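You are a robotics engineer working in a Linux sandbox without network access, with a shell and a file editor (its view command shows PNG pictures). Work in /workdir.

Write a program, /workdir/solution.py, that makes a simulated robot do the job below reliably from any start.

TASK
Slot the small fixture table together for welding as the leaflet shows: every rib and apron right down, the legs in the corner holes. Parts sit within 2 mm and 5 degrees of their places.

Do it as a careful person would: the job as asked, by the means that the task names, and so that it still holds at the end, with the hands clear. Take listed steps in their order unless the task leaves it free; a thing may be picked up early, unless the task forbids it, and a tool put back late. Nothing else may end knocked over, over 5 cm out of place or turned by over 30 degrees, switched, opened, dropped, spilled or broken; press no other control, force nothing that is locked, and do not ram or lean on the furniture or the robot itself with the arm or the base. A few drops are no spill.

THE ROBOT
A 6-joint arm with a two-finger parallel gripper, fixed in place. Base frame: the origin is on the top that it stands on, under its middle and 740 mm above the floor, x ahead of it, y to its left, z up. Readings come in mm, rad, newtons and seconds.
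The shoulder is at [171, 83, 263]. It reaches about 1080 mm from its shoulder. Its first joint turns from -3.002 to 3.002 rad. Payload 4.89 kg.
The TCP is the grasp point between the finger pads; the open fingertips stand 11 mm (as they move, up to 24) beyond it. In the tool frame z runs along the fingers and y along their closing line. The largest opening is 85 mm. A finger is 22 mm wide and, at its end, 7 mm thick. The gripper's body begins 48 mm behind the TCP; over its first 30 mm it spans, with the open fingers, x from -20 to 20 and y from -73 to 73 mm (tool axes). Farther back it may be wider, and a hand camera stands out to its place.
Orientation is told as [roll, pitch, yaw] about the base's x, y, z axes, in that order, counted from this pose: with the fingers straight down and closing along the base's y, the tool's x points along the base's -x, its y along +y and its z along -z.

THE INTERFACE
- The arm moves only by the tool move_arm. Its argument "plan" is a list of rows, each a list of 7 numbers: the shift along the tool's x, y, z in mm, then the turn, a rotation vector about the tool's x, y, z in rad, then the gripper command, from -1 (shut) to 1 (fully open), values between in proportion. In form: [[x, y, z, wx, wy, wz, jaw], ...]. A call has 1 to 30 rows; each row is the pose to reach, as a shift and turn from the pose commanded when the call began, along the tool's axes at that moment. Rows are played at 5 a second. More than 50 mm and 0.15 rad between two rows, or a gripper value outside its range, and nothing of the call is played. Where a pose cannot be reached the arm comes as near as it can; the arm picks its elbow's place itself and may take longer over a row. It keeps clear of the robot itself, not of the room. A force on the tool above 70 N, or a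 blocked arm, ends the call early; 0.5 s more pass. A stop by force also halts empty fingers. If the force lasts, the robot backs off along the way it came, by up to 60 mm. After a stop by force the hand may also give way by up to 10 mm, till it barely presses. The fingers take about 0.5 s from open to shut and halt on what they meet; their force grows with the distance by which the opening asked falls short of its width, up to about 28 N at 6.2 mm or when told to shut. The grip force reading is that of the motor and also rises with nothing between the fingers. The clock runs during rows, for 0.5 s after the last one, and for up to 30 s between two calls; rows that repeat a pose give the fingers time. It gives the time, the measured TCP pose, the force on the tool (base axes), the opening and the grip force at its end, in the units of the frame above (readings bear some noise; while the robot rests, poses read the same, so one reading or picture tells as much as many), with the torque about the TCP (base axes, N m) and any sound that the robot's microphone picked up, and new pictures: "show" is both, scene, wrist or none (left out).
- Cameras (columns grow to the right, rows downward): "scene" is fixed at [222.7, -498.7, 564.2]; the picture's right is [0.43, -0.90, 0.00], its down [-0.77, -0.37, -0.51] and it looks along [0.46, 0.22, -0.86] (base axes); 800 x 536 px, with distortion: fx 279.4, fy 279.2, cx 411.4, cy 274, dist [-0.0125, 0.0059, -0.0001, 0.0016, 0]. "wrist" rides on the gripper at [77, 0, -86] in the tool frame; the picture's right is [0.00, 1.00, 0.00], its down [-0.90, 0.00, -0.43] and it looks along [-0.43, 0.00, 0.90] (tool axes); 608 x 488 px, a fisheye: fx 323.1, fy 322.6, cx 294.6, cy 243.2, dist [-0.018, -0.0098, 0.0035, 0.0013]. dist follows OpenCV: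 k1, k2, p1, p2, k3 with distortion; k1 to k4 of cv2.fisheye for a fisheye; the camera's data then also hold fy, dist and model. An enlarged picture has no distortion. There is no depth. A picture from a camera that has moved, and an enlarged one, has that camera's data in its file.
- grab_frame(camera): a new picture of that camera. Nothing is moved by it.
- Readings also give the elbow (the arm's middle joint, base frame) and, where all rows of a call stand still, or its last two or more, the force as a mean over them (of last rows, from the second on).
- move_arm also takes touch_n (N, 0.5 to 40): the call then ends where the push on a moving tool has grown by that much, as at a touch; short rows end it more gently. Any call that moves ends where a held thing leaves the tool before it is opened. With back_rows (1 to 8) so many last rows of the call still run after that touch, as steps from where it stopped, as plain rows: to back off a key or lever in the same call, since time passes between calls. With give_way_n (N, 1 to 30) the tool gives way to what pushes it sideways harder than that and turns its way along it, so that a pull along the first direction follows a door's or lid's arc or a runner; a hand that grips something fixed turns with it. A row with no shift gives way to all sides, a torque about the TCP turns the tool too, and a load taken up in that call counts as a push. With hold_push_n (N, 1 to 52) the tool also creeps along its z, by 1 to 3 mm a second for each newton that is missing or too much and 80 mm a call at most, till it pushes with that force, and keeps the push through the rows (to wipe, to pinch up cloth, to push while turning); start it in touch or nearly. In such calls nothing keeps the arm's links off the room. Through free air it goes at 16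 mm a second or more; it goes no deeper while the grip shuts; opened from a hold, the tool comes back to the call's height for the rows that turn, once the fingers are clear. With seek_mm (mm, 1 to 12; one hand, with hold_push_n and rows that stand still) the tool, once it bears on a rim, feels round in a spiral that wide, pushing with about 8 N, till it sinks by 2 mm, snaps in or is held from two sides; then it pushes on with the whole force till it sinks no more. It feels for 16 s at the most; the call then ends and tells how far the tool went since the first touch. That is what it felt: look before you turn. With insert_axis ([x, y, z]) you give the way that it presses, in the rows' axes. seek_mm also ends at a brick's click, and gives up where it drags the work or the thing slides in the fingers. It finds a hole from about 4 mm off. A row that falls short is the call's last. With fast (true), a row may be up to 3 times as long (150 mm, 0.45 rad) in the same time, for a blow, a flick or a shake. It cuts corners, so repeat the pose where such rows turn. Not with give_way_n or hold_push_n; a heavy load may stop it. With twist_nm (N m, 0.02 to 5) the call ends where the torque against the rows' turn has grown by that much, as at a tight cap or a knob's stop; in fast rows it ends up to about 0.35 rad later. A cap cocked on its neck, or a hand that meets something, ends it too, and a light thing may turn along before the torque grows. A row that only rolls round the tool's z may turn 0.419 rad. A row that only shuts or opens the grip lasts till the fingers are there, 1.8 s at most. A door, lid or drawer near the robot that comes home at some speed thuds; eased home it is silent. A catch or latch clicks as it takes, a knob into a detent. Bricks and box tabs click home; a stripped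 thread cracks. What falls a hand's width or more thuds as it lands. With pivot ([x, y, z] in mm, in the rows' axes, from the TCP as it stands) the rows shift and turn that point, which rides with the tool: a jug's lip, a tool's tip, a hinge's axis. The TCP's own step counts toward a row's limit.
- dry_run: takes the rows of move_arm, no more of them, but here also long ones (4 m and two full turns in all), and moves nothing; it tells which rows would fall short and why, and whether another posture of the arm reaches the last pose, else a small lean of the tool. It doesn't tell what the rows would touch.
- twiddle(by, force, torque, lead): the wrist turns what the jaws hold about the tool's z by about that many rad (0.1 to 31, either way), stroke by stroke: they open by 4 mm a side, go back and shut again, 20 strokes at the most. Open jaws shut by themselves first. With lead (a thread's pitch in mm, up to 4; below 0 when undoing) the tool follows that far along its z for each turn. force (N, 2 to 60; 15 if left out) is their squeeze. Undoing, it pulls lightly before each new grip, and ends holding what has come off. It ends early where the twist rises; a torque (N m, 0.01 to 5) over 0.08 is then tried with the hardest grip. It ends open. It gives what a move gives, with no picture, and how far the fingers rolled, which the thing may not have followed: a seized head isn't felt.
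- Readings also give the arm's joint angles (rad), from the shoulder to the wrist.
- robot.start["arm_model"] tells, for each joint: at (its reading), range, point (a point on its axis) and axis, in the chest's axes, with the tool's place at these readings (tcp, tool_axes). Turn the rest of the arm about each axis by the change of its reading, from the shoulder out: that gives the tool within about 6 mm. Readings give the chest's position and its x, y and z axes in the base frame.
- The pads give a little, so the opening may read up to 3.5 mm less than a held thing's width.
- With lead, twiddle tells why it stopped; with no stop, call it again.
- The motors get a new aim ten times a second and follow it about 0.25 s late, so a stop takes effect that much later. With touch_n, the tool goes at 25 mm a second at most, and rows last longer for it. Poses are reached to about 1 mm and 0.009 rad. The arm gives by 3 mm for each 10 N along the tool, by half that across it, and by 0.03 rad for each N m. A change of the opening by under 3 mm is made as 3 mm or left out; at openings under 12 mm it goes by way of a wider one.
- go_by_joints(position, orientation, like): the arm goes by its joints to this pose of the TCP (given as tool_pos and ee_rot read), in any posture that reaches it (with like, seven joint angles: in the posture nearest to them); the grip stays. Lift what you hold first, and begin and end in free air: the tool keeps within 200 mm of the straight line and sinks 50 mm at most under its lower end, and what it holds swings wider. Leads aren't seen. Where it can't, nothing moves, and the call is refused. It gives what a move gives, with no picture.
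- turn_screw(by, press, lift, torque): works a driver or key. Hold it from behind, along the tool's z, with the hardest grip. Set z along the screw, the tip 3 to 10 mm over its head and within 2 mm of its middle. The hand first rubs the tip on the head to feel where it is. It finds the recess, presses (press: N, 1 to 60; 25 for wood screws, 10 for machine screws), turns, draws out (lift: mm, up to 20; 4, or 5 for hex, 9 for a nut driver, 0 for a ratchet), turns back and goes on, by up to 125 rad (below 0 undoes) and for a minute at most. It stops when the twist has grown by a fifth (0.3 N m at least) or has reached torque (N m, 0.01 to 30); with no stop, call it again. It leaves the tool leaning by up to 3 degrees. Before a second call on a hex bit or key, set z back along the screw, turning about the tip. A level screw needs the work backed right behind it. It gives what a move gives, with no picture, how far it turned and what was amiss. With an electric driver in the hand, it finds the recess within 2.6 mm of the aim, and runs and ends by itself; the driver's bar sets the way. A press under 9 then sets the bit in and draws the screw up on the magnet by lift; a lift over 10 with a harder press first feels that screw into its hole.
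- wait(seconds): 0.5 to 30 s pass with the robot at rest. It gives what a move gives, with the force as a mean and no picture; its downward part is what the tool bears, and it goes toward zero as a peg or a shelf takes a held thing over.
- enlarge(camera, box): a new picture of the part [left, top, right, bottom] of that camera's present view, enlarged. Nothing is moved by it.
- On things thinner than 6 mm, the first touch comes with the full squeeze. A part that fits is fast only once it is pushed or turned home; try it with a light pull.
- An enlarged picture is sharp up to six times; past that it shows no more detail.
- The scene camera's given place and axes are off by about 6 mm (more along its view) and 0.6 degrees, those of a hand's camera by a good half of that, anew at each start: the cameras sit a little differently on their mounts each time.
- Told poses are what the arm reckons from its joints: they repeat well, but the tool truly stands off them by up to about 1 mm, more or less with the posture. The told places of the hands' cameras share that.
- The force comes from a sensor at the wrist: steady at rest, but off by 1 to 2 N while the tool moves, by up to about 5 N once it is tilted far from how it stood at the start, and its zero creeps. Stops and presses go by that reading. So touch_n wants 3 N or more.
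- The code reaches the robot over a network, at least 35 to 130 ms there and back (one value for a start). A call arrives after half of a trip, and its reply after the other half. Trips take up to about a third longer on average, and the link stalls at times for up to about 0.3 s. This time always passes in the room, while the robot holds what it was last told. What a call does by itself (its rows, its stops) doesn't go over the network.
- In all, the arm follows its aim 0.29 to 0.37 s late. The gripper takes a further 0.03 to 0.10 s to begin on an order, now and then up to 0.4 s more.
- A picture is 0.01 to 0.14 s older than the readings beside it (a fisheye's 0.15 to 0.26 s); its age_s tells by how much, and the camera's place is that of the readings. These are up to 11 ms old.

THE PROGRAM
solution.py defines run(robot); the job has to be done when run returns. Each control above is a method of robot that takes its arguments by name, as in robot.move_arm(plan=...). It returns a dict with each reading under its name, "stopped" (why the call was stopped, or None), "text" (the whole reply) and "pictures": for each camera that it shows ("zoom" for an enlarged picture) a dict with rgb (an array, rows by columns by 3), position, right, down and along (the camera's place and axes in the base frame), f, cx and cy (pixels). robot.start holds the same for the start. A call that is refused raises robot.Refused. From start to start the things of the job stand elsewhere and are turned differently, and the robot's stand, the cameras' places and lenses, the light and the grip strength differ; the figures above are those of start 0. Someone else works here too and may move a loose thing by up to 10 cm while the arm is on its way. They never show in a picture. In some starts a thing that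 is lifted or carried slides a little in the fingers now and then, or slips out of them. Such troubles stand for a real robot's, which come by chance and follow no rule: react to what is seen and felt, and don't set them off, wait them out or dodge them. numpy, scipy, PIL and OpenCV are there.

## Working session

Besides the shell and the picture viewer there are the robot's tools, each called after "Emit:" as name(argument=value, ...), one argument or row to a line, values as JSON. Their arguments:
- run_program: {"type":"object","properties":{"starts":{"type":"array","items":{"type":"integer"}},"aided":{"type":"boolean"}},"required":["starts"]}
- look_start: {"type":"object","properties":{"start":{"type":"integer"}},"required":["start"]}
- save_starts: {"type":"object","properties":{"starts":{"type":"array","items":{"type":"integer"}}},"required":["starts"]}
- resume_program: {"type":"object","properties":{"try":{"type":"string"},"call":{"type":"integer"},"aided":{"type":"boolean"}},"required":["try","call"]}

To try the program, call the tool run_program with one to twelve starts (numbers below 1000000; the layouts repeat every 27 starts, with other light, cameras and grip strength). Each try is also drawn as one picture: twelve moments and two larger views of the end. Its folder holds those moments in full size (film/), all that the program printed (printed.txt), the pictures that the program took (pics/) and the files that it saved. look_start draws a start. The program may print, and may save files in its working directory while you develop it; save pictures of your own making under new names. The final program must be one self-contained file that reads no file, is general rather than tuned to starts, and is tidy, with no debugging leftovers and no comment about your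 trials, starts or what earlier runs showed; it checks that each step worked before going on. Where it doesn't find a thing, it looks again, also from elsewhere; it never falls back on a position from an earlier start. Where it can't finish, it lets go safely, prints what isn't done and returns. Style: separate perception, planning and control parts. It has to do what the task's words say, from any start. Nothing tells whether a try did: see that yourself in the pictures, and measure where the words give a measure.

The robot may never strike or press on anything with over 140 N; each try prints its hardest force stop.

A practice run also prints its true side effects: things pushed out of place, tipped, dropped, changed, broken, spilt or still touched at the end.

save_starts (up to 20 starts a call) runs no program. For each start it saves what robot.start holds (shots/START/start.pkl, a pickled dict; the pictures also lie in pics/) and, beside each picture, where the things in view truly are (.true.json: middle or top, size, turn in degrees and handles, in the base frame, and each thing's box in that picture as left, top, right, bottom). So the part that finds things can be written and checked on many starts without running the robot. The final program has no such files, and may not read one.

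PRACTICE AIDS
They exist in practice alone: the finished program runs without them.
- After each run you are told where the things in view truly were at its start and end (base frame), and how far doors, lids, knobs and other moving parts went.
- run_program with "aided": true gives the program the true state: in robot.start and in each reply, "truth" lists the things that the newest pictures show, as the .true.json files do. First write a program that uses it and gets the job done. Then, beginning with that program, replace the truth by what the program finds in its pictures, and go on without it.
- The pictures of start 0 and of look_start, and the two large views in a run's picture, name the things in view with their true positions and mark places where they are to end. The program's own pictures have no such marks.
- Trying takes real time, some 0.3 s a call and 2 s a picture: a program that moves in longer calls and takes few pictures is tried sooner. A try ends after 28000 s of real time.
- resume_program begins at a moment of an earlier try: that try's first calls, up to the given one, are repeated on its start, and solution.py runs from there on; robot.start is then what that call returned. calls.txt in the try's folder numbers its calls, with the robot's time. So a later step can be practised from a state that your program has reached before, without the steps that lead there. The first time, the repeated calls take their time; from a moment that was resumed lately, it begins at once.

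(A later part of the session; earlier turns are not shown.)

View /workdir/dev/m0.png

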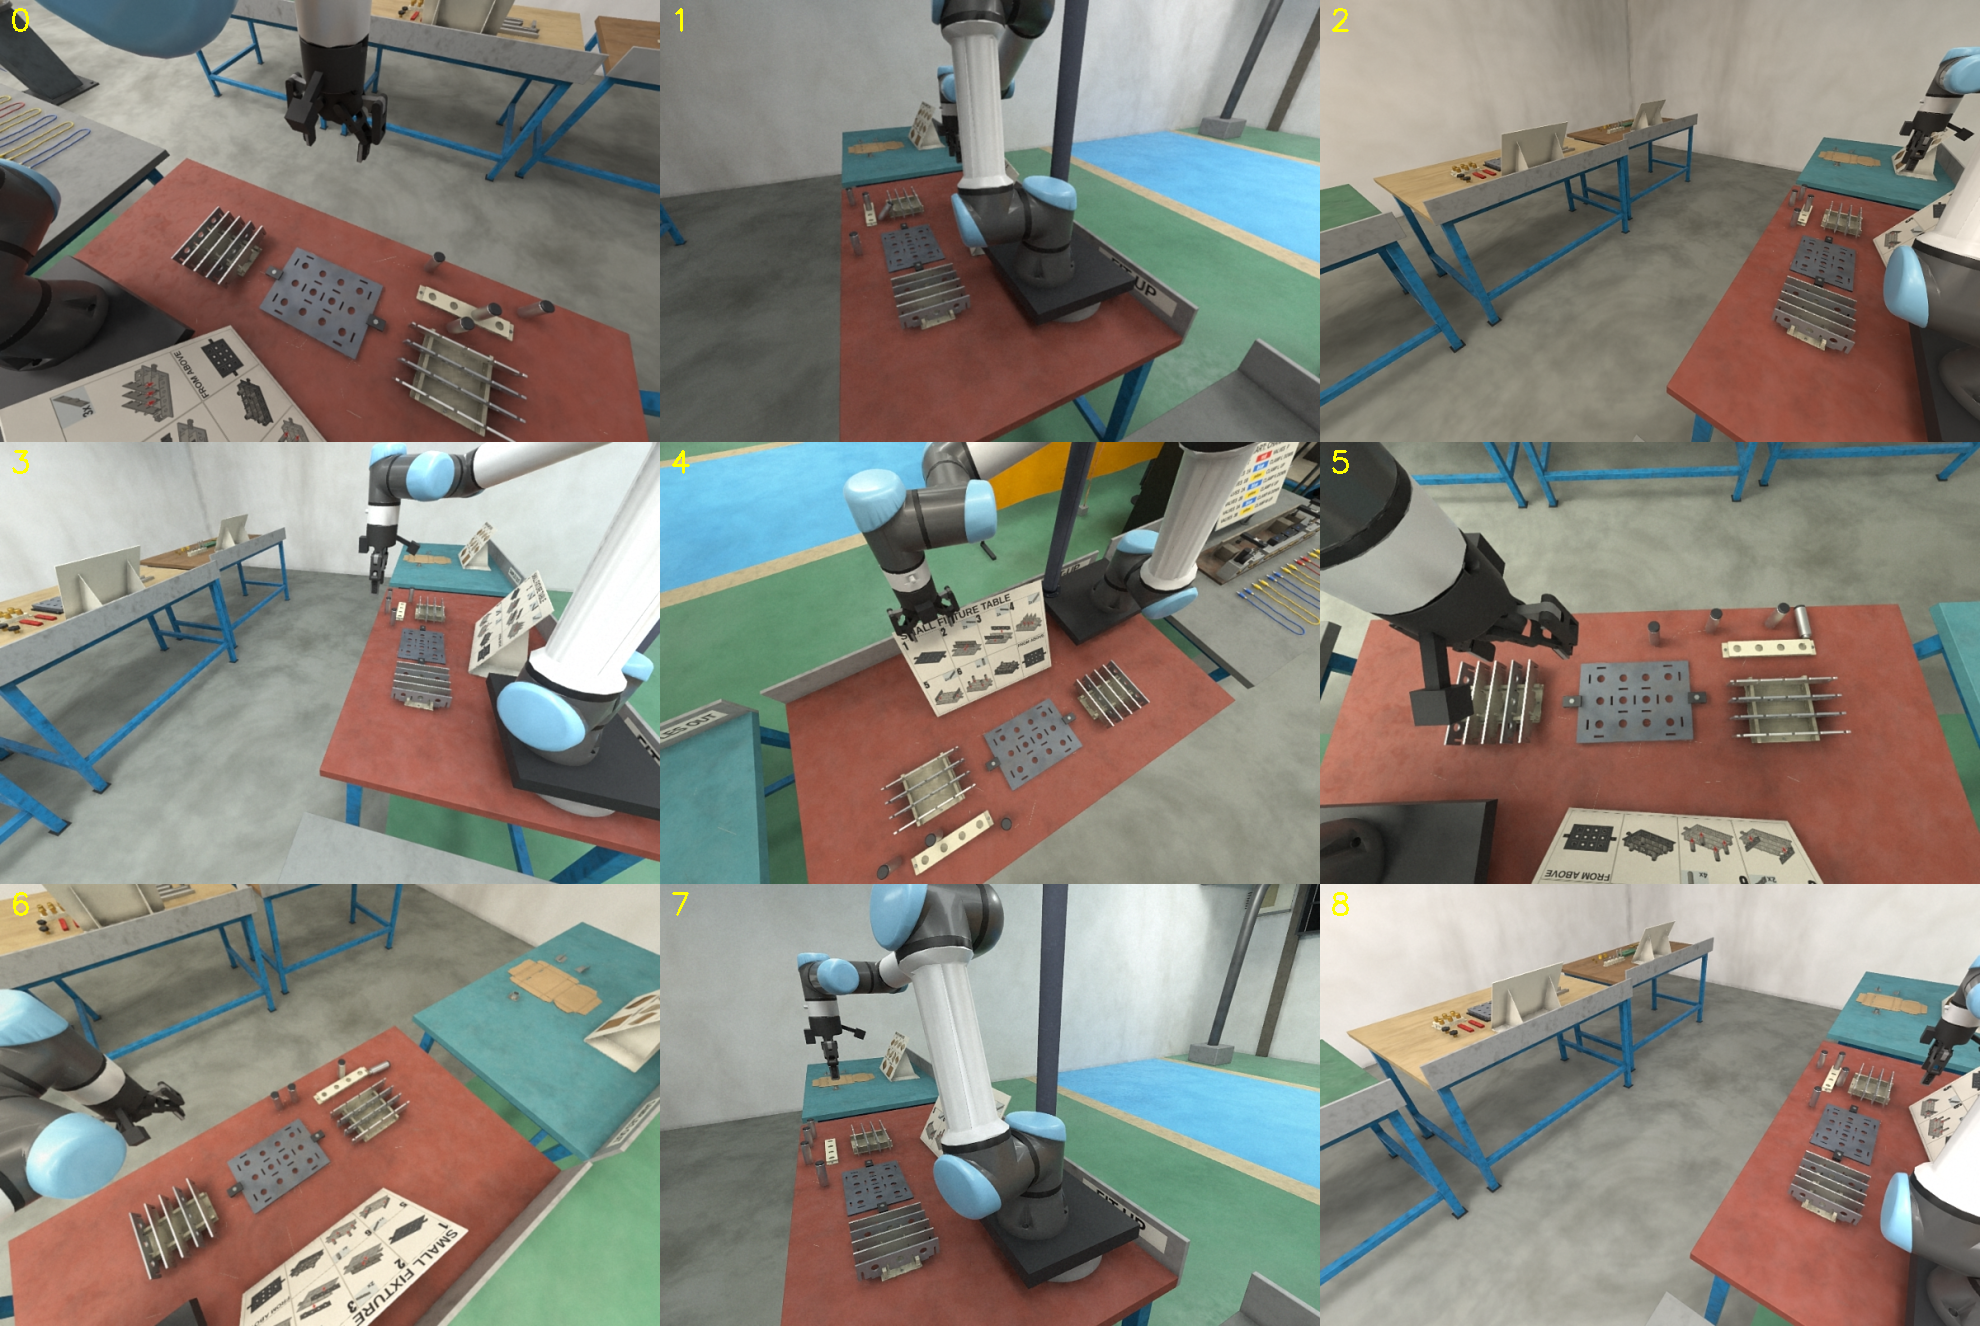

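View /workdir/dev/m1.png

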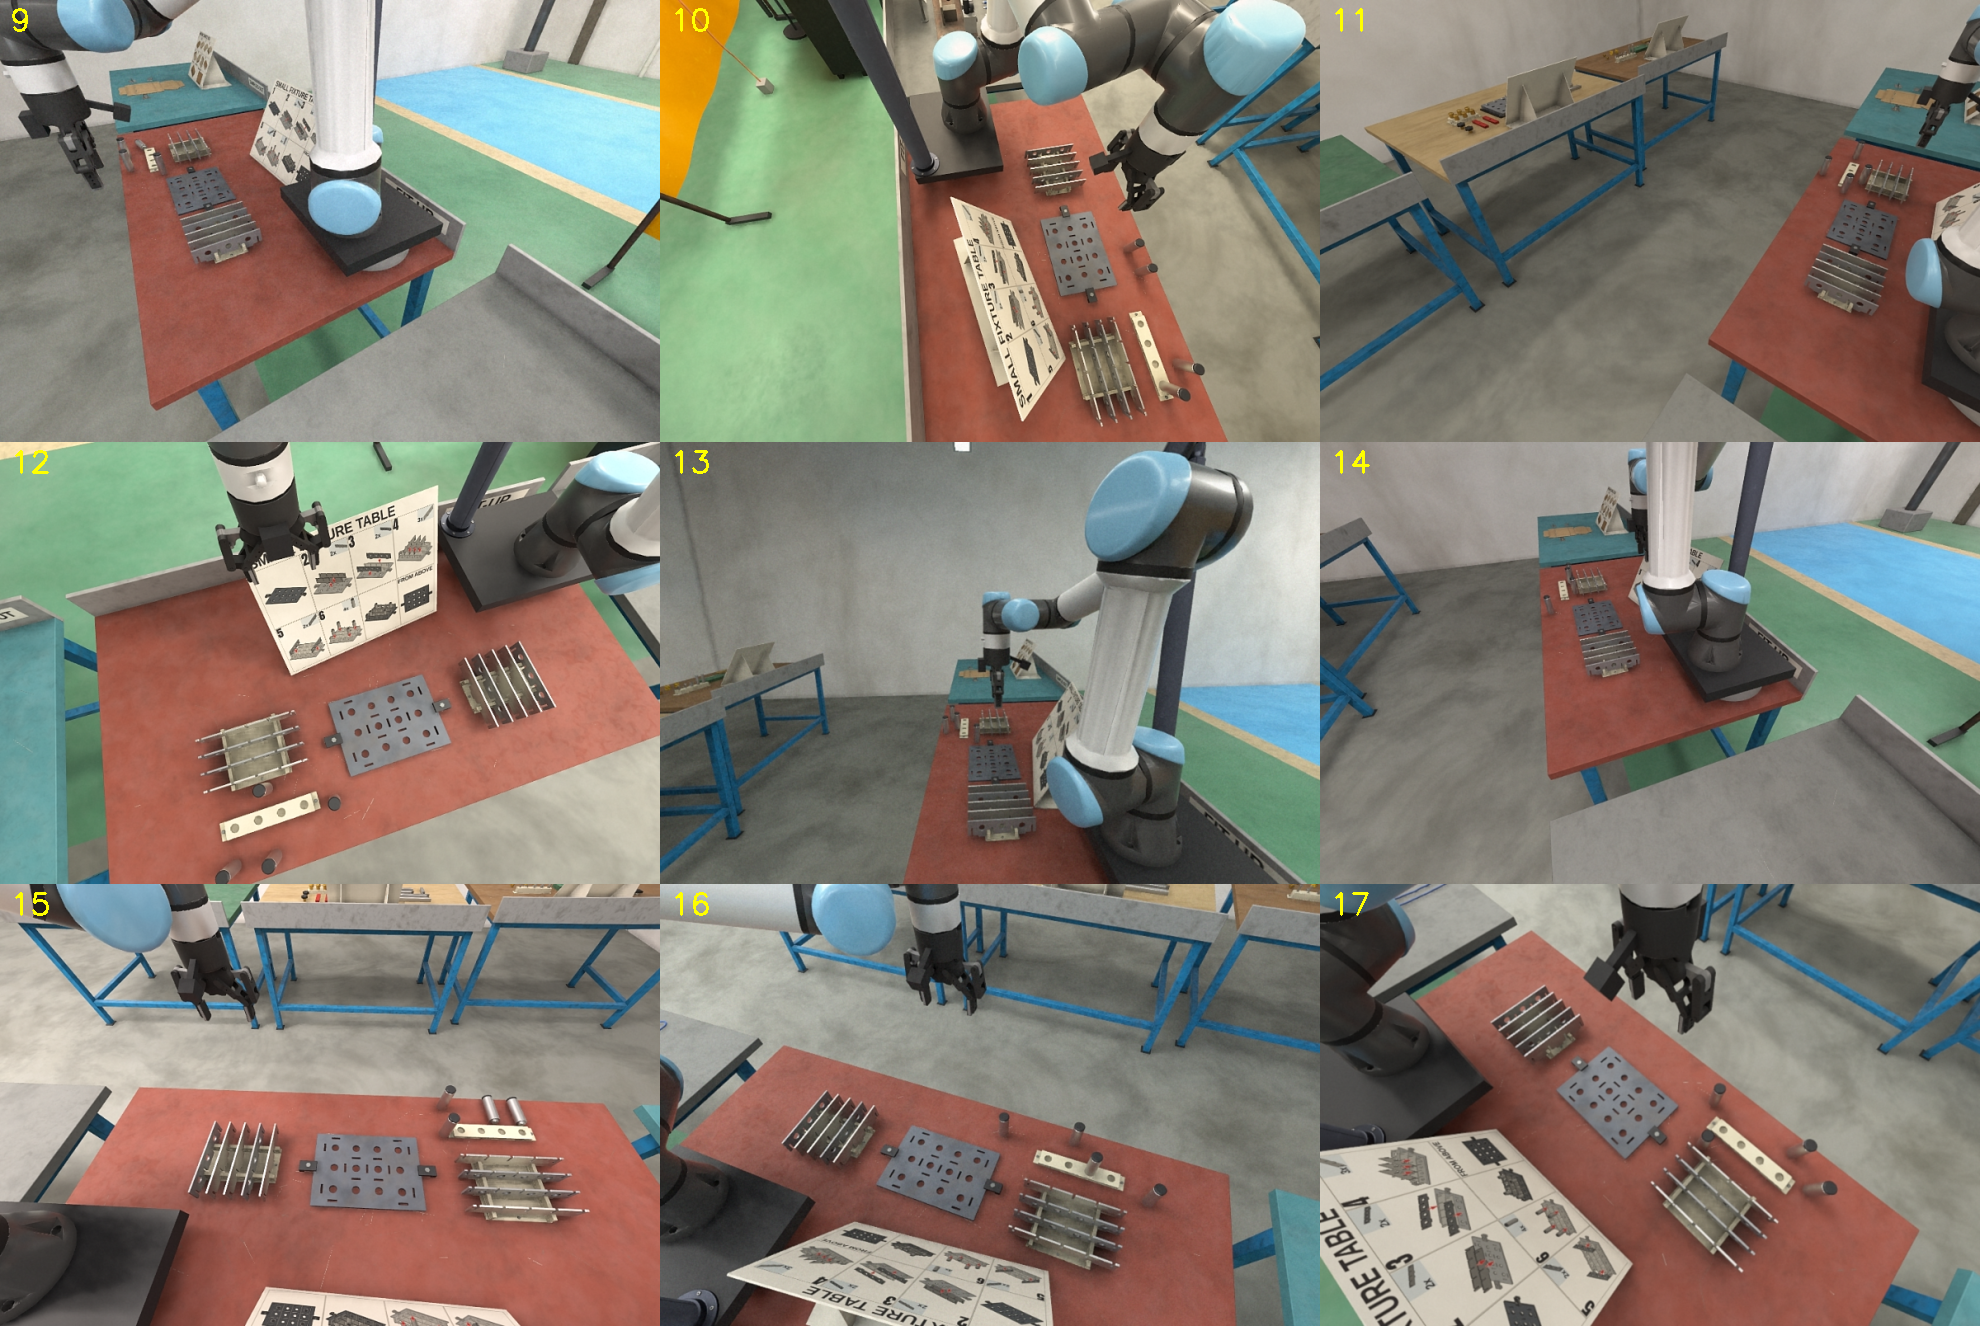

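View /workdir/dev/m2.png

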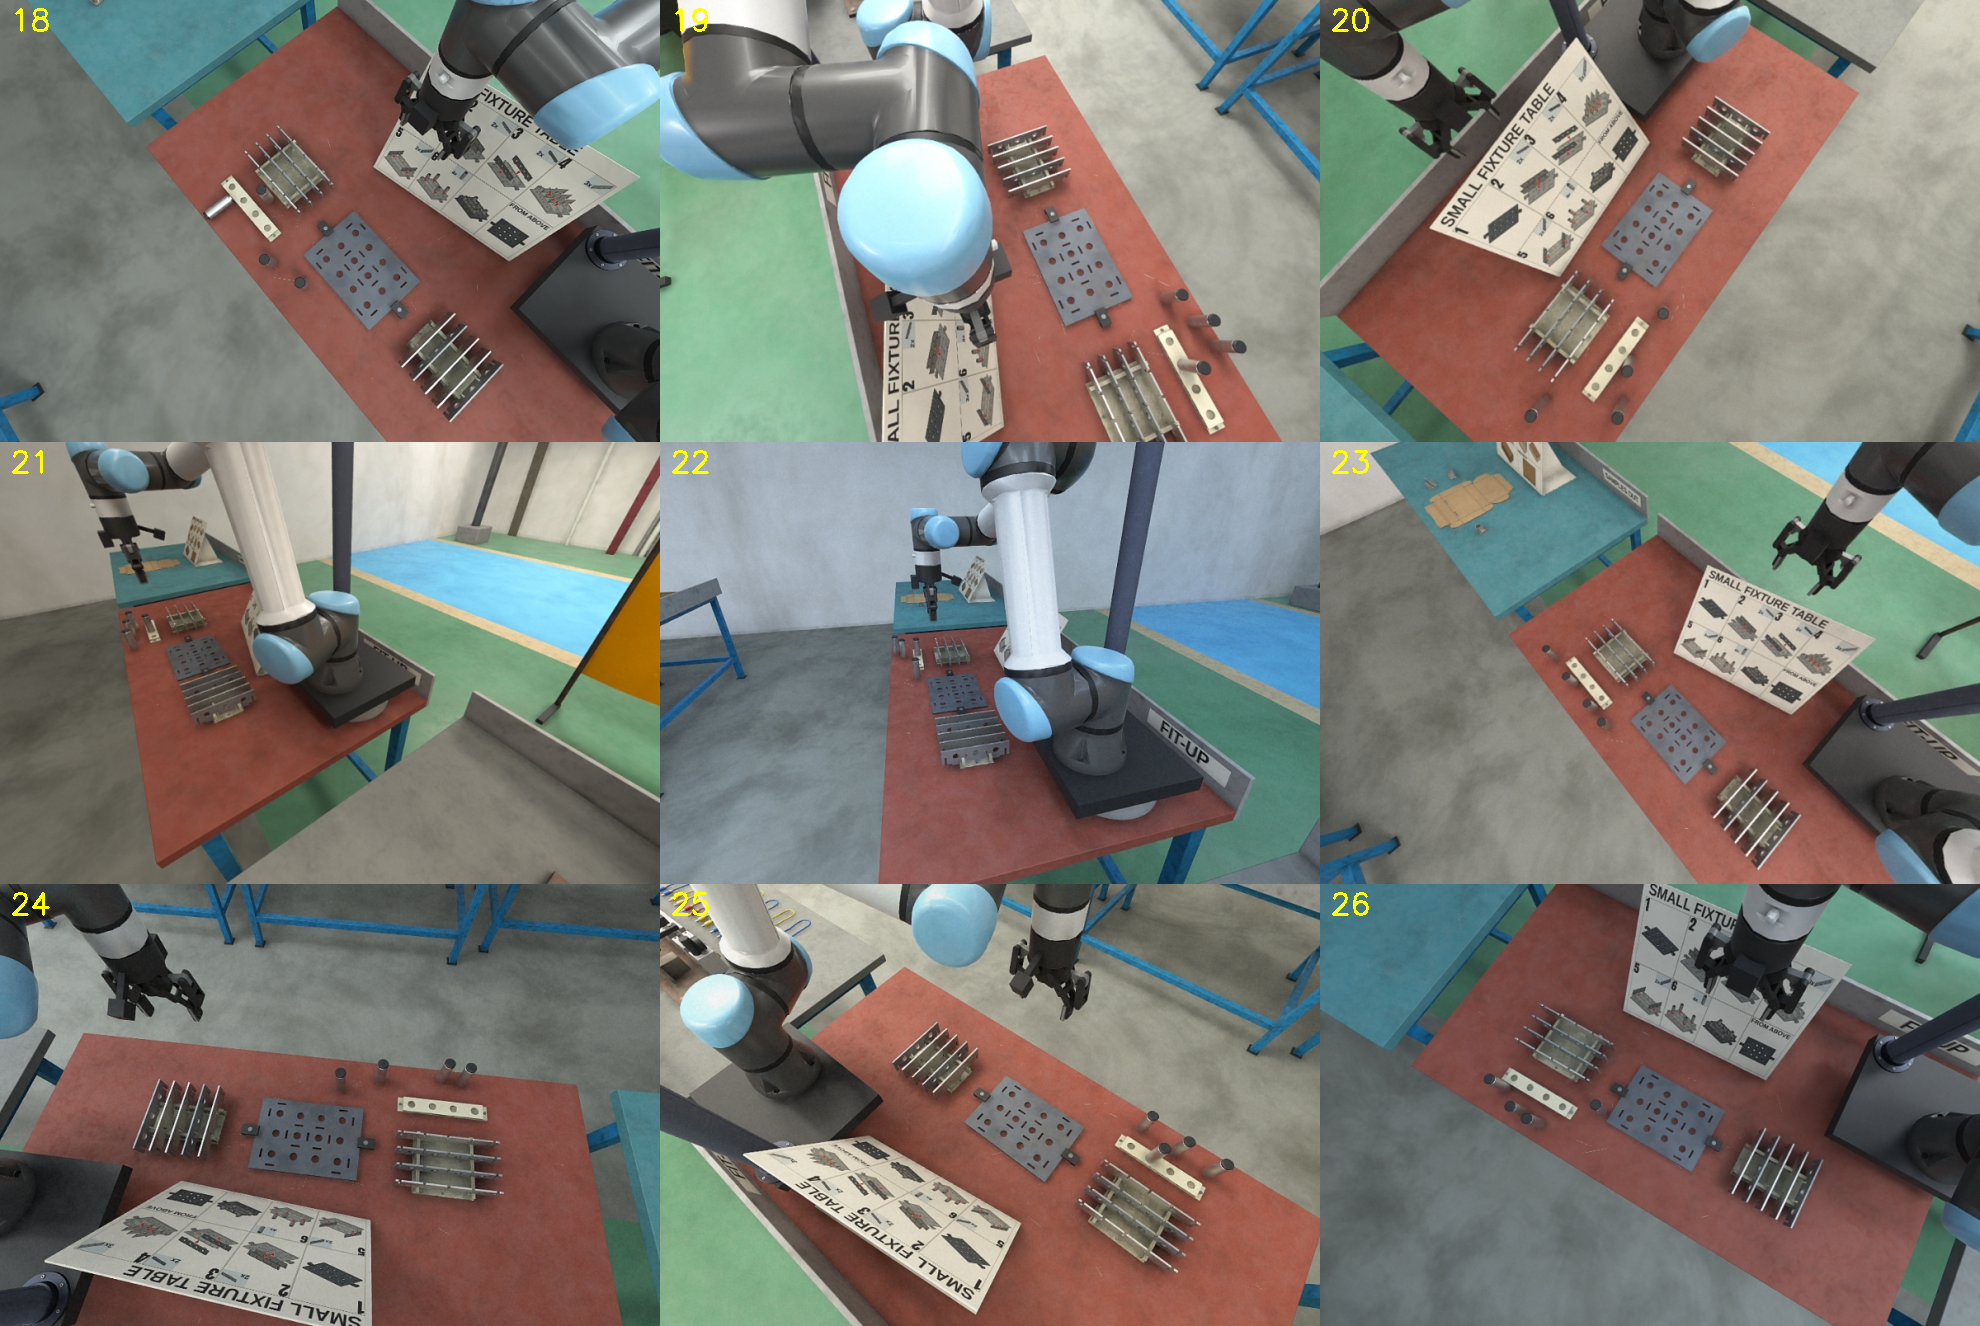

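```bash
cd /workdir; python3 -c "
import json,pickle,numpy as np
for i in range(30):
    T={}
    for c in ('scene','wrist'):
        for t in json.load(open(f'shots/{i}/pics/000_{c}.true.json'))['things']:
            T[(t['name'],tuple(t['centre']))]=t
    s=pickle.load(open(f'shots/{i}/start.pkl','rb'))
    print(i,'tool',s['tool_pos'],s['ee_rot'],'scene',s['pictures']['scene']['position'],s['pictures']['scene']['f'],'wf',s['pictures']['wrist']['f'],s['pictures']['wrist']['rgb'].shape, s['chest position'])
    L=[t for t in T.values() if t['name'].startswith('long')]
    C=[t for t in T.values() if t['name'] in('cross rib','end apron')]
    G=[t for t in T.values() if t['name']=='table leg']
    O=[t for t in T.values() if t not in L+C+G]
    f=lambda t:'%s(%d,%d,%d,y%d,t%d)'%(t['name'].split()[1][0],*t['centre'],t['yaw'],t['tilt'])
    print('   ',' '.join(map(f,L)));print('   ',' '.join(map(f,C)));print('   ',' '.join(map(f,G)), O)
"
```

```text
0 tool [495.1, -359.6, 307.2] [0.0, 0.002, 0.0] scene [ 222.7 -498.7  564.2] 279.4 wf 323.1 (488, 608, 3) [0.1, 0.1, 262.9]
    r(354,-710,27,y90,t0) a(318,-710,27,y90,t0) a(282,-710,27,y90,t0) r(246,-710,27,y90,t0)
    r(330,-182,27,y180,t0) a(330,-146,27,y180,t0) r(330,-110,27,y180,t0) r(330,-74,27,y180,t0) a(330,-38,27,y180,t0)
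    l(493,-833,41,y165,t0) l(440,-735,46,y90,t0) l(392,-692,41,y143,t0) l(508,-610,41,y-175,t0) []
1 tool [104.0, -558.8, 238.9] [0.0, 0.0, 0.0] scene [397.8 495.4 566.4] 362.9 wf 323.1 (488, 608, 3) [-0.1, 0.1, 262.9]
    r(353,-710,27,y90,t5) a(318,-710,27,y90,t0) a(282,-710,27,y90,t0) r(246,-710,27,y90,t0)
    r(330,-182,27,y-180,t0) a(330,-146,27,y-180,t0) r(330,-110,27,y-180,t0) r(330,-74,27,y-180,t0) a(330,-38,27,y-180,t0)
    l(502,-835,41,y-42,t0) l(440,-735,46,y90,t0) l(381,-639,36,y-41,t40) l(495,-424,41,y142,t0) [{'name': 'fixture table leaflet', 'centre': [27.0, -444.0, 133.0], 'size': [420.0, 193.0, 265.0], 'yaw': 79.0, 'tilt': 0, 'foot_top_z': [0.0, 265.0], 'box': [-27, -60, 651, 237]}]
2 tool [209.5, -596.8, 308.3] [0.0, 0.0, 0.002] scene [402.8 495.9 566.1] 318.1 wf 323.1 (488, 608, 3) [-0.0, -0.0, 262.9]
    r(354,-710,27,y90,t0) a(318,-710,27,y90,t0) a(282,-710,27,y90,t0) r(246,-710,27,y90,t0)
    r(330,-182,27,y-180,t0) a(330,-146,27,y-180,t0) r(330,-110,27,y-180,t0) r(330,-74,27,y-180,t0) a(330,-38,27,y-180,t0)
    l(485,-861,41,y-60,t0) l(440,-735,46,y90,t0) l(510,-766,41,y-168,t0) l(465,-574,41,y-48,t0) [{'name': 'fixture table leaflet', 'centre': [55.0, -451.0, 133.0], 'size': [420.0, 193.0, 265.0], 'yaw': 102.0, 'tilt': 0, 'foot_top_z': [0.0, 265.0], 'box': [70, -94, 648, 194]}]
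3 tool [496.6, -232.3, 321.8] [-0.004, 0.0, 0.0] scene [401.3 495.5 565.8] 325.7 wf 323.1 (488, 608, 3) [-0.1, 0.1, 263.0]
    r(354,-810,27,y90,t0) a(318,-810,27,y90,t0) a(282,-810,27,y90,t0) r(246,-810,27,y90,t0)
    r(330,-282,27,y-180,t0) a(330,-246,27,y-180,t0) r(330,-210,27,y-180,t0) r(330,-174,27,y-180,t0) a(330,-138,27,y-180,t0)
    l(403,-948,41,y30,t0) l(511,-891,41,y-167,t0) l(506,-773,41,y-139,t0) l(466,-647,41,y-124,t0) []
4 tool [23.7, -622.5, 282.1] [0.0, 0.0, -0.002] scene [ 397.6 -648.6  724.1] 279.4 wf 323.1 (488, 608, 3) [-0.1, -0.1, 262.9]
    r(354,-810,27,y90,t0) a(318,-810,27,y90,t0) a(282,-810,27,y90,t0) r(246,-810,27,y90,t0)
    r(330,-282,27,y-180,t0) a(330,-246,27,y-180,t0) r(330,-210,27,y-180,t0) r(330,-174,27,y-180,t0) a(330,-138,27,y-180,t0)
    l(411,-949,41,y96,t0) l(490,-951,41,y23,t0) l(408,-838,41,y21,t0) l(466,-672,41,y153,t0) [{'name': 'fixture table leaflet', 'centre': [41.0, -507.0, 133.0], 'size': [420.0, 193.0, 265.0], 'yaw': 86.0, 'tilt': 0, 'foot_top_z': [0.0, 265.0], 'box': [67, 114, 651, 262]}]
5 tool [339.8, -347.8, 285.3] [0.0, 0.0, 0.002] scene [ 221.8 -500.1  563.6] 318.4 wf 323.1 (488, 608, 3) [-0.1, 0.0, 263.1]
    r(354,-760,27,y90,t0) a(318,-760,27,y90,t0) a(282,-760,27,y90,t0) r(246,-760,27,y90,t0)
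    r(330,-232,27,y-180,t0) a(330,-196,27,y-180,t0) r(330,-160,27,y-180,t0) r(330,-124,27,y-180,t0) a(330,-88,27,y-180,t0)
    l(501,-846,12,y91,t90) l(503,-772,41,y-93,t0) l(494,-629,41,y2,t0) l(468,-497,41,y28,t0) [{'name': 'fixture table leaflet', 'centre': [9.0, -523.0, 133.0], 'size': [420.0, 193.0, 265.0], 'yaw': 85.0, 'tilt': 0, 'foot_top_z': [0.0, 265.0], 'box': [-35, -111, 359, 79]}]
6 tool [454.5, -333.9, 239.5] [0.0, 0.0, 0.0] scene [  52.3 -501.7  724.2] 311.7 wf 323.1 (488, 608, 3) [-0.1, -0.3, 263.1]
    r(354,-810,27,y90,t0) a(318,-810,27,y90,t0) a(282,-810,27,y90,t0) r(246,-810,27,y90,t0)
    r(330,-282,27,y180,t0) a(330,-246,27,y180,t0) r(330,-210,27,y180,t0) r(330,-174,27,y180,t0) a(330,-138,27,y180,t0)
    l(417,-953,12,y174,t90) l(472,-828,41,y72,t0) l(487,-592,41,y89,t0) l(483,-648,41,y165,t0) []
7 tool [384.3, -518.1, 344.3] [0.0, 0.0, 0.0] scene [397.5 495.1 567.2] 404.6 wf 323.1 (488, 608, 3) [0.0, -0.0, 262.8]
    r(354,-760,27,y90,t0) a(318,-760,27,y90,t0) a(282,-760,27,y90,t0) r(246,-760,27,y90,t0)
    r(330,-232,27,y180,t0) a(330,-196,27,y180,t0) r(330,-160,27,y180,t0) r(330,-124,27,y180,t0) a(330,-88,27,y180,t0)
    l(497,-924,41,y-78,t0) l(509,-836,41,y-144,t0) l(511,-698,41,y-138,t0) l(468,-522,41,y-26,t0) [{'name': 'fixture table leaflet', 'centre': [12.0, -508.0, 133.0], 'size': [420.0, 193.0, 265.0], 'yaw': 94.0, 'tilt': 0, 'foot_top_z': [0.0, 265.0], 'box': [66, -82, 534, 19]}]
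8 tool [219.5, -523.9, 259.8] [0.0, 0.0, 0.0] scene [402.5 496.2 725.3] 388.8 wf 323.1 (488, 608, 3) [0.1, 0.2, 263.0]
    r(354,-810,27,y90,t0) a(318,-810,27,y90,t0) a(282,-810,27,y90,t0) r(246,-810,27,y90,t0)
    r(330,-282,27,y180,t0) a(330,-246,27,y180,t0) r(330,-210,27,y180,t0) r(330,-174,27,y180,t0) a(330,-138,27,y180,t0)
    l(440,-885,46,y90,t0) l(504,-868,41,y-146,t0) l(405,-775,41,y-145,t0) l(461,-580,41,y57,t0) [{'name': 'fixture table leaflet', 'centre': [20.0, -591.0, 133.0], 'size': [420.0, 193.0, 265.0], 'yaw': 105.0, 'tilt': 0, 'foot_top_z': [0.0, 265.0], 'box': [-58, -75, 579, 179]}]
9 tool [517.5, -180.6, 268.2] [-0.002, -0.002, 0.002] scene [397.6 496.2 565.5] 378.5 wf 323.1 (488, 608, 3) [-0.1, -0.0, 262.9]
    r(354,-810,27,y90,t0) a(318,-810,27,y90,t0) a(282,-810,27,y90,t0) r(246,-810,27,y90,t0)
    r(330,-282,27,y-180,t0) a(330,-246,27,y-180,t0) r(330,-210,27,y-180,t0) r(330,-174,27,y-180,t0) a(330,-138,27,y-180,t0)
    l(464,-952,12,y13,t90) l(519,-875,41,y-167,t0) l(516,-754,41,y46,t0) l(417,-667,41,y-129,t0) []
10 tool [343.0, -440.4, 291.8] [0.001, 0.0, 0.0] scene [  50.3 -647.9  723.5] 291.2 wf 323.1 (488, 608, 3) [0.1, -0.1, 263.1]
    r(354,-810,27,y90,t0) a(318,-810,27,y90,t0) a(282,-810,27,y90,t0) r(246,-810,27,y90,t0)
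    r(330,-282,27,y-180,t0) a(330,-246,27,y-180,t0) r(330,-210,27,y-180,t0) r(330,-174,27,y-180,t0) a(330,-138,27,y-180,t0)
    l(440,-885,46,y90,t0) l(501,-846,41,y117,t0) l(492,-599,41,y100,t0) l(485,-524,41,y112,t0) [{'name': 'fixture table leaflet', 'centre': [86.0, -587.0, 133.0], 'size': [420.0, 193.0, 265.0], 'yaw': 99.0, 'tilt': 0, 'foot_top_z': [0.0, 265.0], 'box': [-51, -106, 428, 138]}]
11 tool [305.8, -427.4, 320.1] [-0.002, 0.0, 0.002] scene [402.6 646.4 725.3] 393.5 wf 323.1 (488, 608, 3) [0.1, -0.0, 262.8]
    r(354,-710,27,y90,t0) a(318,-710,27,y90,t0) a(282,-710,27,y90,t0) r(246,-710,27,y90,t0)
    r(330,-182,27,y-180,t0) a(330,-146,27,y-180,t0) r(330,-110,27,y-180,t0) r(330,-74,27,y-180,t0) a(330,-38,27,y-180,t0)
    l(449,-867,41,y145,t0) l(389,-673,41,y12,t0) l(529,-654,41,y-59,t0) l(432,-568,41,y92,t0) [{'name': 'fixture table leaflet', 'centre': [46.0, -479.0, 133.0], 'size': [420.0, 193.0, 265.0], 'yaw': 90.0, 'tilt': 0, 'foot_top_z': [0.0, 265.0], 'box': [-44, -76, 562, 119]}]
12 tool [89.8, -637.8, 324.6] [0.0, 0.0, 0.0] scene [ 398.1 -649.5  723.7] 359.9 wf 323.1 (488, 608, 3) [0.1, 0.0, 263.0]
    r(354,-810,27,y90,t0) a(318,-810,27,y90,t0) a(282,-810,27,y90,t0) r(246,-810,27,y90,t0)
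    r(330,-282,27,y-180,t0) a(330,-246,27,y-180,t0) r(330,-210,27,y-180,t0) r(330,-174,27,y-180,t0) a(330,-138,27,y-180,t0)
    l(509,-899,41,y-89,t0) l(516,-815,41,y136,t0) l(385,-803,41,y89,t0) l(451,-670,41,y152,t0) [{'name': 'fixture table leaflet', 'centre': [25.0, -494.0, 133.0], 'size': [420.0, 193.0, 265.0], 'yaw': 98.0, 'tilt': 0, 'foot_top_z': [0.0, 265.0], 'box': [129, -5, 650, 223]}]
13 tool [327.1, -321.7, 301.0] [0.0, 0.0, 0.002] scene [399.5 494.3 567.9] 363.9 wf 323.1 (488, 608, 3) [0.1, 0.1, 263.1]
    r(354,-810,27,y90,t0) a(318,-810,27,y90,t0) a(282,-810,27,y90,t0) r(246,-810,27,y90,t0)
    r(330,-282,27,y-180,t0) a(330,-246,27,y-180,t0) r(330,-210,27,y-180,t0) r(330,-174,27,y-180,t0) a(330,-138,27,y-180,t0)
    l(499,-902,41,y-30,t0) l(521,-760,41,y168,t0) l(472,-805,41,y-79,t0) l(384,-660,41,y-81,t0) [{'name': 'fixture table leaflet', 'centre': [96.0, -424.0, 133.0], 'size': [420.0, 193.0, 265.0], 'yaw': 79.0, 'tilt': 0, 'foot_top_z': [0.0, 265.0], 'box': [-54, -81, 559, 155]}]
14 tool [121.6, -455.9, 246.2] [-0.002, 0.0, 0.0] scene [398.5 495.9 565.4] 317.1 wf 323.1 (488, 608, 3) [-0.1, -0.0, 263.0]
    r(354,-810,27,y90,t0) a(318,-810,27,y90,t0) a(282,-810,27,y90,t0) r(246,-810,27,y90,t0)
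    r(330,-282,27,y-180,t0) a(330,-246,27,y-180,t0) r(330,-210,27,y-180,t0) r(330,-174,27,y-180,t0) a(330,-138,27,y-180,t0)
    l(389,-943,41,y-15,t0) l(398,-883,41,y-124,t0) l(387,-751,41,y112,t0) l(506,-594,41,y176,t0) [{'name': 'fixture table leaflet', 'centre': [13.0, -444.0, 133.0], 'size': [420.0, 193.0, 265.0], 'yaw': 104.0, 'tilt': 0, 'foot_top_z': [0.0, 265.0], 'box': [-61, -34, 651, 227]}]
15 tool [506.6, -245.3, 241.8] [0.0, 0.0, 0.0] scene [  53.3 -499.9  564.4] 311.1 wf 323.1 (488, 608, 3) [0.1, 0.2, 263.1]
    r(304,-860,27,y90,t0) a(268,-860,27,y90,t0) a(232,-860,27,y90,t0) r(196,-860,27,y90,t0)
    r(280,-332,27,y180,t0) a(280,-296,27,y180,t0) r(280,-260,27,y180,t0) r(280,-224,27,y180,t0) a(280,-188,27,y180,t0)
    l(452,-941,12,y-90,t90) l(456,-876,12,y-90,t90) l(464,-751,41,y-105,t0) l(381,-742,41,y125,t0) []
16 tool [520.0, -377.7, 332.6] [0.0, 0.0, 0.0] scene [  53.2 -648.9  724.5] 404.2 wf 323.1 (488, 608, 3) [-0.0, 0.1, 263.0]
    r(354,-710,27,y90,t0) a(318,-710,27,y90,t0) a(282,-710,27,y90,t0) r(246,-710,27,y90,t0)
    r(330,-182,27,y180,t0) a(330,-146,27,y180,t0) r(330,-110,27,y180,t0) r(330,-74,27,y180,t0) a(330,-38,27,y180,t0)
    l(413,-872,41,y-170,t0) l(440,-735,46,y90,t0) l(508,-684,41,y-158,t0) l(475,-510,41,y47,t0) []
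17 tool [417.8, -462.3, 278.0] [0.0, 0.0, 0.002] scene [ 221.5 -648.6  563.8] 311.2 wf 323.1 (488, 608, 3) [-0.1, -0.2, 262.9]
    r(354,-710,27,y90,t0) a(318,-710,27,y90,t0) a(282,-710,27,y90,t0) r(246,-710,27,y90,t0)
    r(330,-182,27,y-180,t0) a(330,-146,27,y-180,t0) r(330,-110,27,y-180,t0) r(330,-74,27,y-180,t0) a(330,-38,27,y-180,t0)
    l(461,-846,41,y110,t0) l(505,-778,41,y-116,t0) l(480,-575,41,y-176,t0) l(384,-622,41,y-179,t0) [{'name': 'fixture table leaflet', 'centre': [4.0, -473.0, 133.0], 'size': [420.0, 193.0, 265.0], 'yaw': 94.0, 'tilt': 0, 'foot_top_z': [0.0, 265.0], 'box': [73, -85, 491, -28]}]
18 tool [113.9, -594.8, 263.3] [0.0, 0.0, 0.0] scene [ 399.2 -501.   723.5] 349.0 wf 323.1 (488, 608, 3) [-0.0, 0.1, 262.8]
    r(354,-810,27,y90,t0) a(318,-810,27,y90,t0) a(282,-810,27,y90,t0) r(246,-810,27,y90,t0)
    r(330,-282,27,y-180,t0) a(330,-246,27,y-180,t0) r(330,-210,27,y-180,t0) r(330,-174,27,y-180,t0) a(330,-138,27,y-180,t0)
    l(500,-863,12,y-92,t90) l(389,-795,41,y174,t0) l(488,-660,41,y28,t0) l(461,-567,41,y78,t0) [{'name': 'fixture table leaflet', 'centre': [-12.0, -489.0, 133.0], 'size': [420.0, 193.0, 265.0], 'yaw': 101.0, 'tilt': 0, 'foot_top_z': [0.0, 265.0], 'box': [-60, -34, 650, 208]}]
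19 tool [34.5, -567.8, 295.5] [-0.002, 0.0, 0.0] scene [  50.8 -648.2  723.7] 367.4 wf 323.1 (488, 608, 3) [-0.0, -0.0, 262.9]
    r(304,-860,27,y90,t0) a(268,-860,27,y90,t0) a(232,-860,27,y90,t0) r(196,-860,27,y90,t0)
    r(280,-332,27,y-180,t0) a(280,-296,27,y-180,t0) r(280,-260,27,y-180,t0) r(280,-224,27,y-180,t0) a(280,-188,27,y-180,t0)
    l(480,-830,41,y171,t0) l(464,-770,41,y97,t0) l(390,-835,46,y90,t0) l(433,-702,41,y96,t0) [{'name': 'fixture table leaflet', 'centre': [-43.0, -572.0, 133.0], 'size': [420.0, 193.0, 265.0], 'yaw': 74.0, 'tilt': 0, 'foot_top_z': [0.0, 265.0], 'box': [-61, -41, 643, 231]}]
20 tool [-12.7, -490.2, 245.7] [0.0, 0.0, 0.0] scene [ 399.4 -499.2  723.4] 344.3 wf 323.1 (488, 608, 3) [-0.2, 0.1, 263.0]
    r(354,-710,27,y90,t0) a(318,-710,27,y90,t0) a(282,-710,27,y90,t0) r(246,-710,27,y90,t0)
    r(330,-182,27,y-180,t0) a(330,-146,27,y-180,t0) r(330,-110,27,y-180,t0) r(330,-74,27,y-180,t0) a(330,-38,27,y-180,t0)
    l(365,-882,41,y-12,t0) l(511,-776,41,y-22,t0) l(471,-693,41,y164,t0) l(462,-553,41,y127,t0) [{'name': 'fixture table leaflet', 'centre': [96.0, -444.0, 133.0], 'size': [420.0, 193.0, 265.0], 'yaw': 95.0, 'tilt': 0, 'foot_top_z': [0.0, 265.0], 'box': [1, 191, 649, 410]}]
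21 tool [396.4, -485.4, 312.3] [0.0, 0.0, 0.002] scene [397.2 496.2 565.8] 334.2 wf 323.1 (488, 608, 3) [-0.0, -0.1, 262.9]
    r(354,-810,27,y90,t0) a(318,-810,27,y90,t0) a(282,-810,27,y90,t0) r(246,-810,27,y90,t0)
    r(330,-282,27,y-180,t0) a(330,-246,27,y-180,t0) r(330,-210,27,y-180,t0) r(330,-174,27,y-180,t0) a(330,-138,27,y-180,t0)
    l(494,-869,41,y-44,t0) l(507,-785,41,y-126,t0) l(440,-785,46,y90,t0) l(513,-692,41,y36,t0) [{'name': 'fixture table leaflet', 'centre': [58.0, -436.0, 133.0], 'size': [420.0, 193.0, 265.0], 'yaw': 77.0, 'tilt': 0, 'foot_top_z': [0.0, 265.0], 'box': [76, -89, 608, 84]}]
22 tool [336.2, -524.1, 274.3] [0.0, 0.0, 0.0] scene [398.6 494.9 566.7] 398.6 wf 323.1 (488, 608, 3) [0.0, -0.0, 262.9]
    r(304,-810,27,y90,t0) a(268,-810,27,y90,t0) a(232,-810,27,y90,t0) r(196,-810,27,y90,t0)
    r(280,-282,27,y180,t0) a(280,-246,27,y180,t0) r(280,-210,27,y180,t0) r(280,-174,27,y180,t0) a(280,-138,27,y180,t0)
    l(477,-897,41,y178,t0) l(390,-835,46,y90,t0) l(448,-851,41,y148,t0) l(401,-637,41,y11,t0) [{'name': 'fixture table leaflet', 'centre': [-24.0, -607.0, 133.0], 'size': [420.0, 193.0, 265.0], 'yaw': 87.0, 'tilt': 0, 'foot_top_z': [0.0, 265.0], 'box': [-6, -95, 468, 42]}]
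23 tool [-38.1, -559.1, 337.7] [0.0, 0.0, 0.0] scene [ 398.7 -501.5  723.7] 279.4 wf 323.1 (488, 608, 3) [-0.0, 0.0, 263.0]
    r(354,-810,27,y90,t0) a(318,-810,27,y90,t0) a(282,-810,27,y90,t0) r(246,-810,27,y90,t0)
    r(330,-282,27,y-180,t0) a(330,-246,27,y-180,t0) r(330,-210,27,y-180,t0) r(330,-174,27,y-180,t0) a(330,-138,27,y-180,t0)
    l(472,-954,41,y-172,t0) l(476,-837,41,y-34,t0) l(479,-658,41,y101,t0) l(477,-728,41,y145,t0) [{'name': 'fixture table leaflet', 'centre': [5.0, -527.0, 133.0], 'size': [420.0, 193.0, 265.0], 'yaw': 108.0, 'tilt': 0, 'foot_top_z': [0.0, 265.0], 'box': [51, 101, 604, 306]}]
24 tool [414.3, -297.1, 242.7] [0.0, 0.0, 0.0] scene [  52.2 -649.8  723.8] 387.1 wf 323.1 (488, 608, 3) [0.0, -0.1, 263.1]
    r(304,-860,27,y90,t0) a(268,-860,27,y90,t0) a(232,-860,27,y90,t0) r(196,-860,27,y90,t0)
    r(280,-332,27,y180,t0) a(280,-296,27,y180,t0) r(280,-260,27,y180,t0) r(280,-224,27,y180,t0) a(280,-188,27,y180,t0)
    l(467,-905,41,y1,t0) l(472,-857,41,y-25,t0) l(451,-704,41,y-39,t0) l(417,-610,41,y172,t0) [{'name': 'fixture table leaflet', 'centre': [35.0, -492.0, 133.0], 'size': [420.0, 193.0, 265.0], 'yaw': 86.0, 'tilt': 0, 'foot_top_z': [0.0, 265.0], 'box': [-16, -112, 307, 29]}]
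25 tool [445.2, -440.1, 286.0] [0.0, 0.0, 0.002] scene [  52.  -648.4  724. ] 382.9 wf 323.1 (488, 608, 3) [0.0, 0.0, 263.1]
    r(354,-810,27,y90,t0) a(318,-810,27,y90,t0) a(282,-810,27,y90,t0) r(246,-810,27,y90,t0)
    r(330,-282,27,y-180,t0) a(330,-246,27,y-180,t0) r(330,-210,27,y-180,t0) r(330,-174,27,y-180,t0) a(330,-138,27,y-180,t0)
    l(492,-905,41,y-104,t0) l(491,-821,41,y19,t0) l(440,-785,46,y90,t0) l(499,-731,41,y87,t0) []
26 tool [125.0, -521.7, 327.0] [0.0, 0.0, 0.0] scene [ 398.9 -500.6  723.5] 351.3 wf 323.1 (488, 608, 3) [0.0, 0.0, 263.0]
    r(304,-860,27,y90,t0) a(268,-860,27,y90,t0) a(232,-860,27,y90,t0) r(196,-860,27,y90,t0)
    r(280,-332,27,y-180,t0) a(280,-296,27,y-180,t0) r(280,-260,27,y-180,t0) r(280,-224,27,y-180,t0) a(280,-188,27,y-180,t0)
    l(422,-942,41,y29,t0) l(451,-861,41,y158,t0) l(455,-812,41,y-152,t0) l(350,-695,41,y106,t0) [{'name': 'fixture table leaflet', 'centre': [-18.0, -589.0, 133.0], 'size': [420.0, 193.0, 265.0], 'yaw': 92.0, 'tilt': 0, 'foot_top_z': [0.0, 265.0], 'box': [-58, -58, 615, 181]}]
27 tool [544.5, -193.2, 269.6] [-0.002, 0.0, 0.0] scene [400.9 644.5 567.7] 410.1 wf 323.1 (488, 608, 3) [-0.1, 0.0, 263.0]
    r(354,-710,27,y90,t0) a(318,-710,27,y90,t0) a(282,-710,27,y90,t0) r(246,-710,27,y90,t0)
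    r(330,-182,27,y-180,t0) a(330,-146,27,y-180,t0) r(330,-110,27,y-180,t0) r(330,-74,27,y-180,t0) a(330,-38,27,y-180,t0)
    l(494,-833,41,y165,t0) l(440,-735,46,y90,t0) l(392,-692,41,y143,t0) l(508,-610,41,y-175,t0) []
28 tool [261.8, -459.9, 336.1] [0.0, 0.0, 0.0] scene [ 397.9 -650.   723.8] 377.5 wf 323.1 (488, 608, 3) [0.0, 0.2, 262.8]
    r(353,-710,27,y90,t5) a(318,-710,27,y90,t0) a(282,-710,27,y90,t0) r(246,-710,27,y90,t0)
    r(330,-182,27,y180,t0) a(330,-146,27,y180,t0) r(330,-110,27,y180,t0) r(330,-74,27,y180,t0) a(330,-38,27,y180,t0)
    l(502,-835,41,y-42,t0) l(440,-735,46,y90,t0) l(381,-639,36,y-41,t40) l(494,-424,41,y142,t0) [{'name': 'fixture table leaflet', 'centre': [27.0, -444.0, 133.0], 'size': [420.0, 193.0, 265.0], 'yaw': 79.0, 'tilt': 0, 'foot_top_z': [0.0, 265.0], 'box': [-2, -67, 643, 151]}]
29 tool [284.1, -561.4, 311.6] [0.0, 0.0, 0.001] scene [397.2 496.2 565.7] 314.9 wf 323.1 (488, 608, 3) [0.0, 0.0, 262.9]
    r(354,-710,27,y90,t0) a(318,-710,27,y90,t0) a(282,-710,27,y90,t0) r(246,-710,27,y90,t0)
    r(330,-182,27,y-180,t0) a(330,-146,27,y-180,t0) r(330,-110,27,y-180,t0) r(330,-74,27,y-180,t0) a(330,-38,27,y-180,t0)
    l(485,-861,41,y-60,t0) l(440,-735,46,y90,t0) l(510,-766,41,y-168,t0) l(465,-574,41,y-48,t0) [{'name': 'fixture table leaflet', 'centre': [55.0, -451.0, 133.0], 'size': [420.0, 193.0, 265.0], 'yaw': 102.0, 'tilt': 0, 'foot_top_z': [0.0, 265.0], 'box': [40, -84, 644, 158]}]
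```

Emit:
look_start(
  start=12,
)

```text
time_s: 0.0
tool_pos: [89.8, -637.8, 324.6]
ee_rot: [0.0, 0.0, 0.0]
wrist_force: [0.0, 0.0, 0.0]
torque: [0.0, 0.0, 0.0]
finger_gap: 85.3
finger_force: 0.1
joint angles: [-1.735, 0.346, 0.0, 1.473, 1.819, 1.571, -1.735]
elbow: [42.9, -143.2, 662.9]
chest position: [0.1, 0.0, 263.0]
chest axes: [[1.0, 0.0004, 0.0], [-0.0004, 1.0, 0.0], [0.0, 0.0, 1.0]]
pictures: runs/003_start12/pics/000_scene.png, runs/003_start12/pics/000_wrist.png
```

View /workdir/runs/003_start12/pics/000_scene.png

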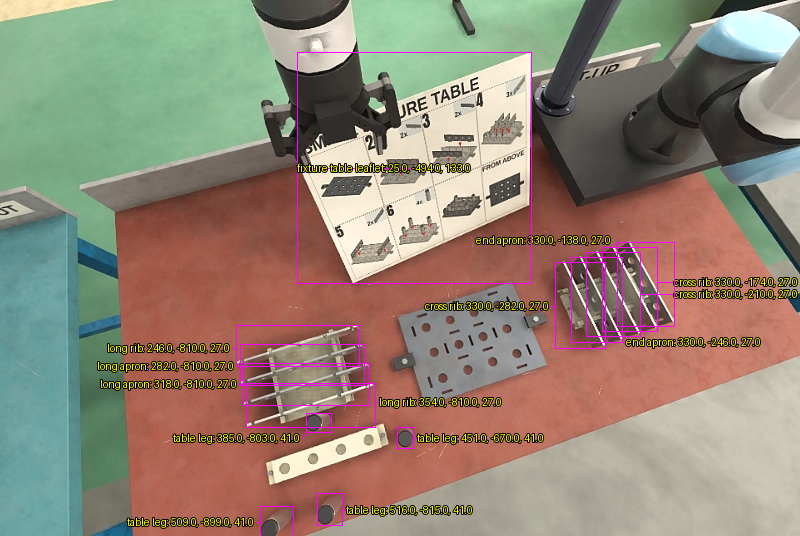

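View /workdir/shots/20/pics/000_wrist.png

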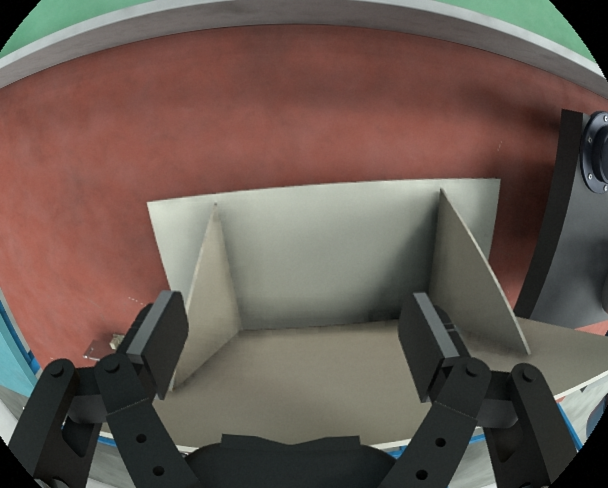

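```bash
cd /workdir; cat > dev/base.py <<'EOF'
import numpy as np, cv2, pickle, time
from scipy.spatial.transform import Rotation as Rot
R0 = np.diag([-1.0, 1.0, -1.0])
def rpy(e): return Rot.from_euler('xyz', e).as_matrix() @ R0
def down(yaw, pitch=0.0):
    return Rot.from_euler('z', yaw).as_matrix() @ Rot.from_euler('y', pitch).as_matrix() @ R0
class Arm:
    def __init__(s, robot):
        s.r = robot; s.last = robot.start
        s.p = np.array(robot.start['tool_pos'], float); s.R = rpy(robot.start['ee_rot']); s.jaw = 1.0
    def go(s, p=None, R=None, jaw=None, step=45.0, ang=0.14, hold=0, **kw):
        p = s.p if p is None else np.array(p, float); R = s.R if R is None else R
        jaw = s.jaw if jaw is None else jaw
        w = Rot.from_matrix(s.R.T @ R).as_rotvec()
        n = max(1, int(np.ceil(max(np.linalg.norm(p - s.p) / step, np.linalg.norm(w) / ang))))
        poses = [(s.p + (p - s.p) * k / n, s.R @ Rot.from_rotvec(w * k / n).as_matrix()) for k in range(1, n + 1)]
        poses += [poses[-1]] * hold
        while poses:
            part, poses = poses[:30], poses[30:]
            rows = [[*map(float, s.R.T @ (q - s.p)), *map(float, Rot.from_matrix(s.R.T @ Q).as_rotvec()), float(jaw)] for q, Q in part]
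            s.last = s.r.move_arm(plan=rows, **kw)
            s.p, s.R = part[-1]; s.jaw = jaw
            if s.last['stopped']:
                print('STOP', s.last['stopped']); break
        return s.last
def save(name, obj): pickle.dump(obj, open(name + '.pkl', 'wb'))
EOF
cat dev/base.py > solution.py; cat >> solution.py <<'EOF'
def run(robot):
    a = Arm(robot); out = {}
    a.go(a.p + [0, 0, 80])
    a.go([400, -400, 400])
    r = a.go([430, -300, 400], down(0), hold=2)
    print(r['text'])
    out['z0'] = robot.enlarge(camera='scene', box=[290, 40, 550, 290])
    print(out['z0']['text'])
    # face the leaflet
    a.go([330, -490, 330], down(np.pi * 0.98, -0.5), hold=2)
    print(a.last['text'])
    out['w1'] = robot.grab_frame(camera='wrist')
    out['z1'] = robot.enlarge(camera='wrist', box=[100, 0, 500, 320])
    print(out['z1']['text'], {k: v for k, v in out['z1']['pictures']['zoom'].items() if k != 'rgb'}, out['z1']['pictures']['zoom']['rgb'].shape)
    save('out', out)
EOF
```

```text
(no output)
```

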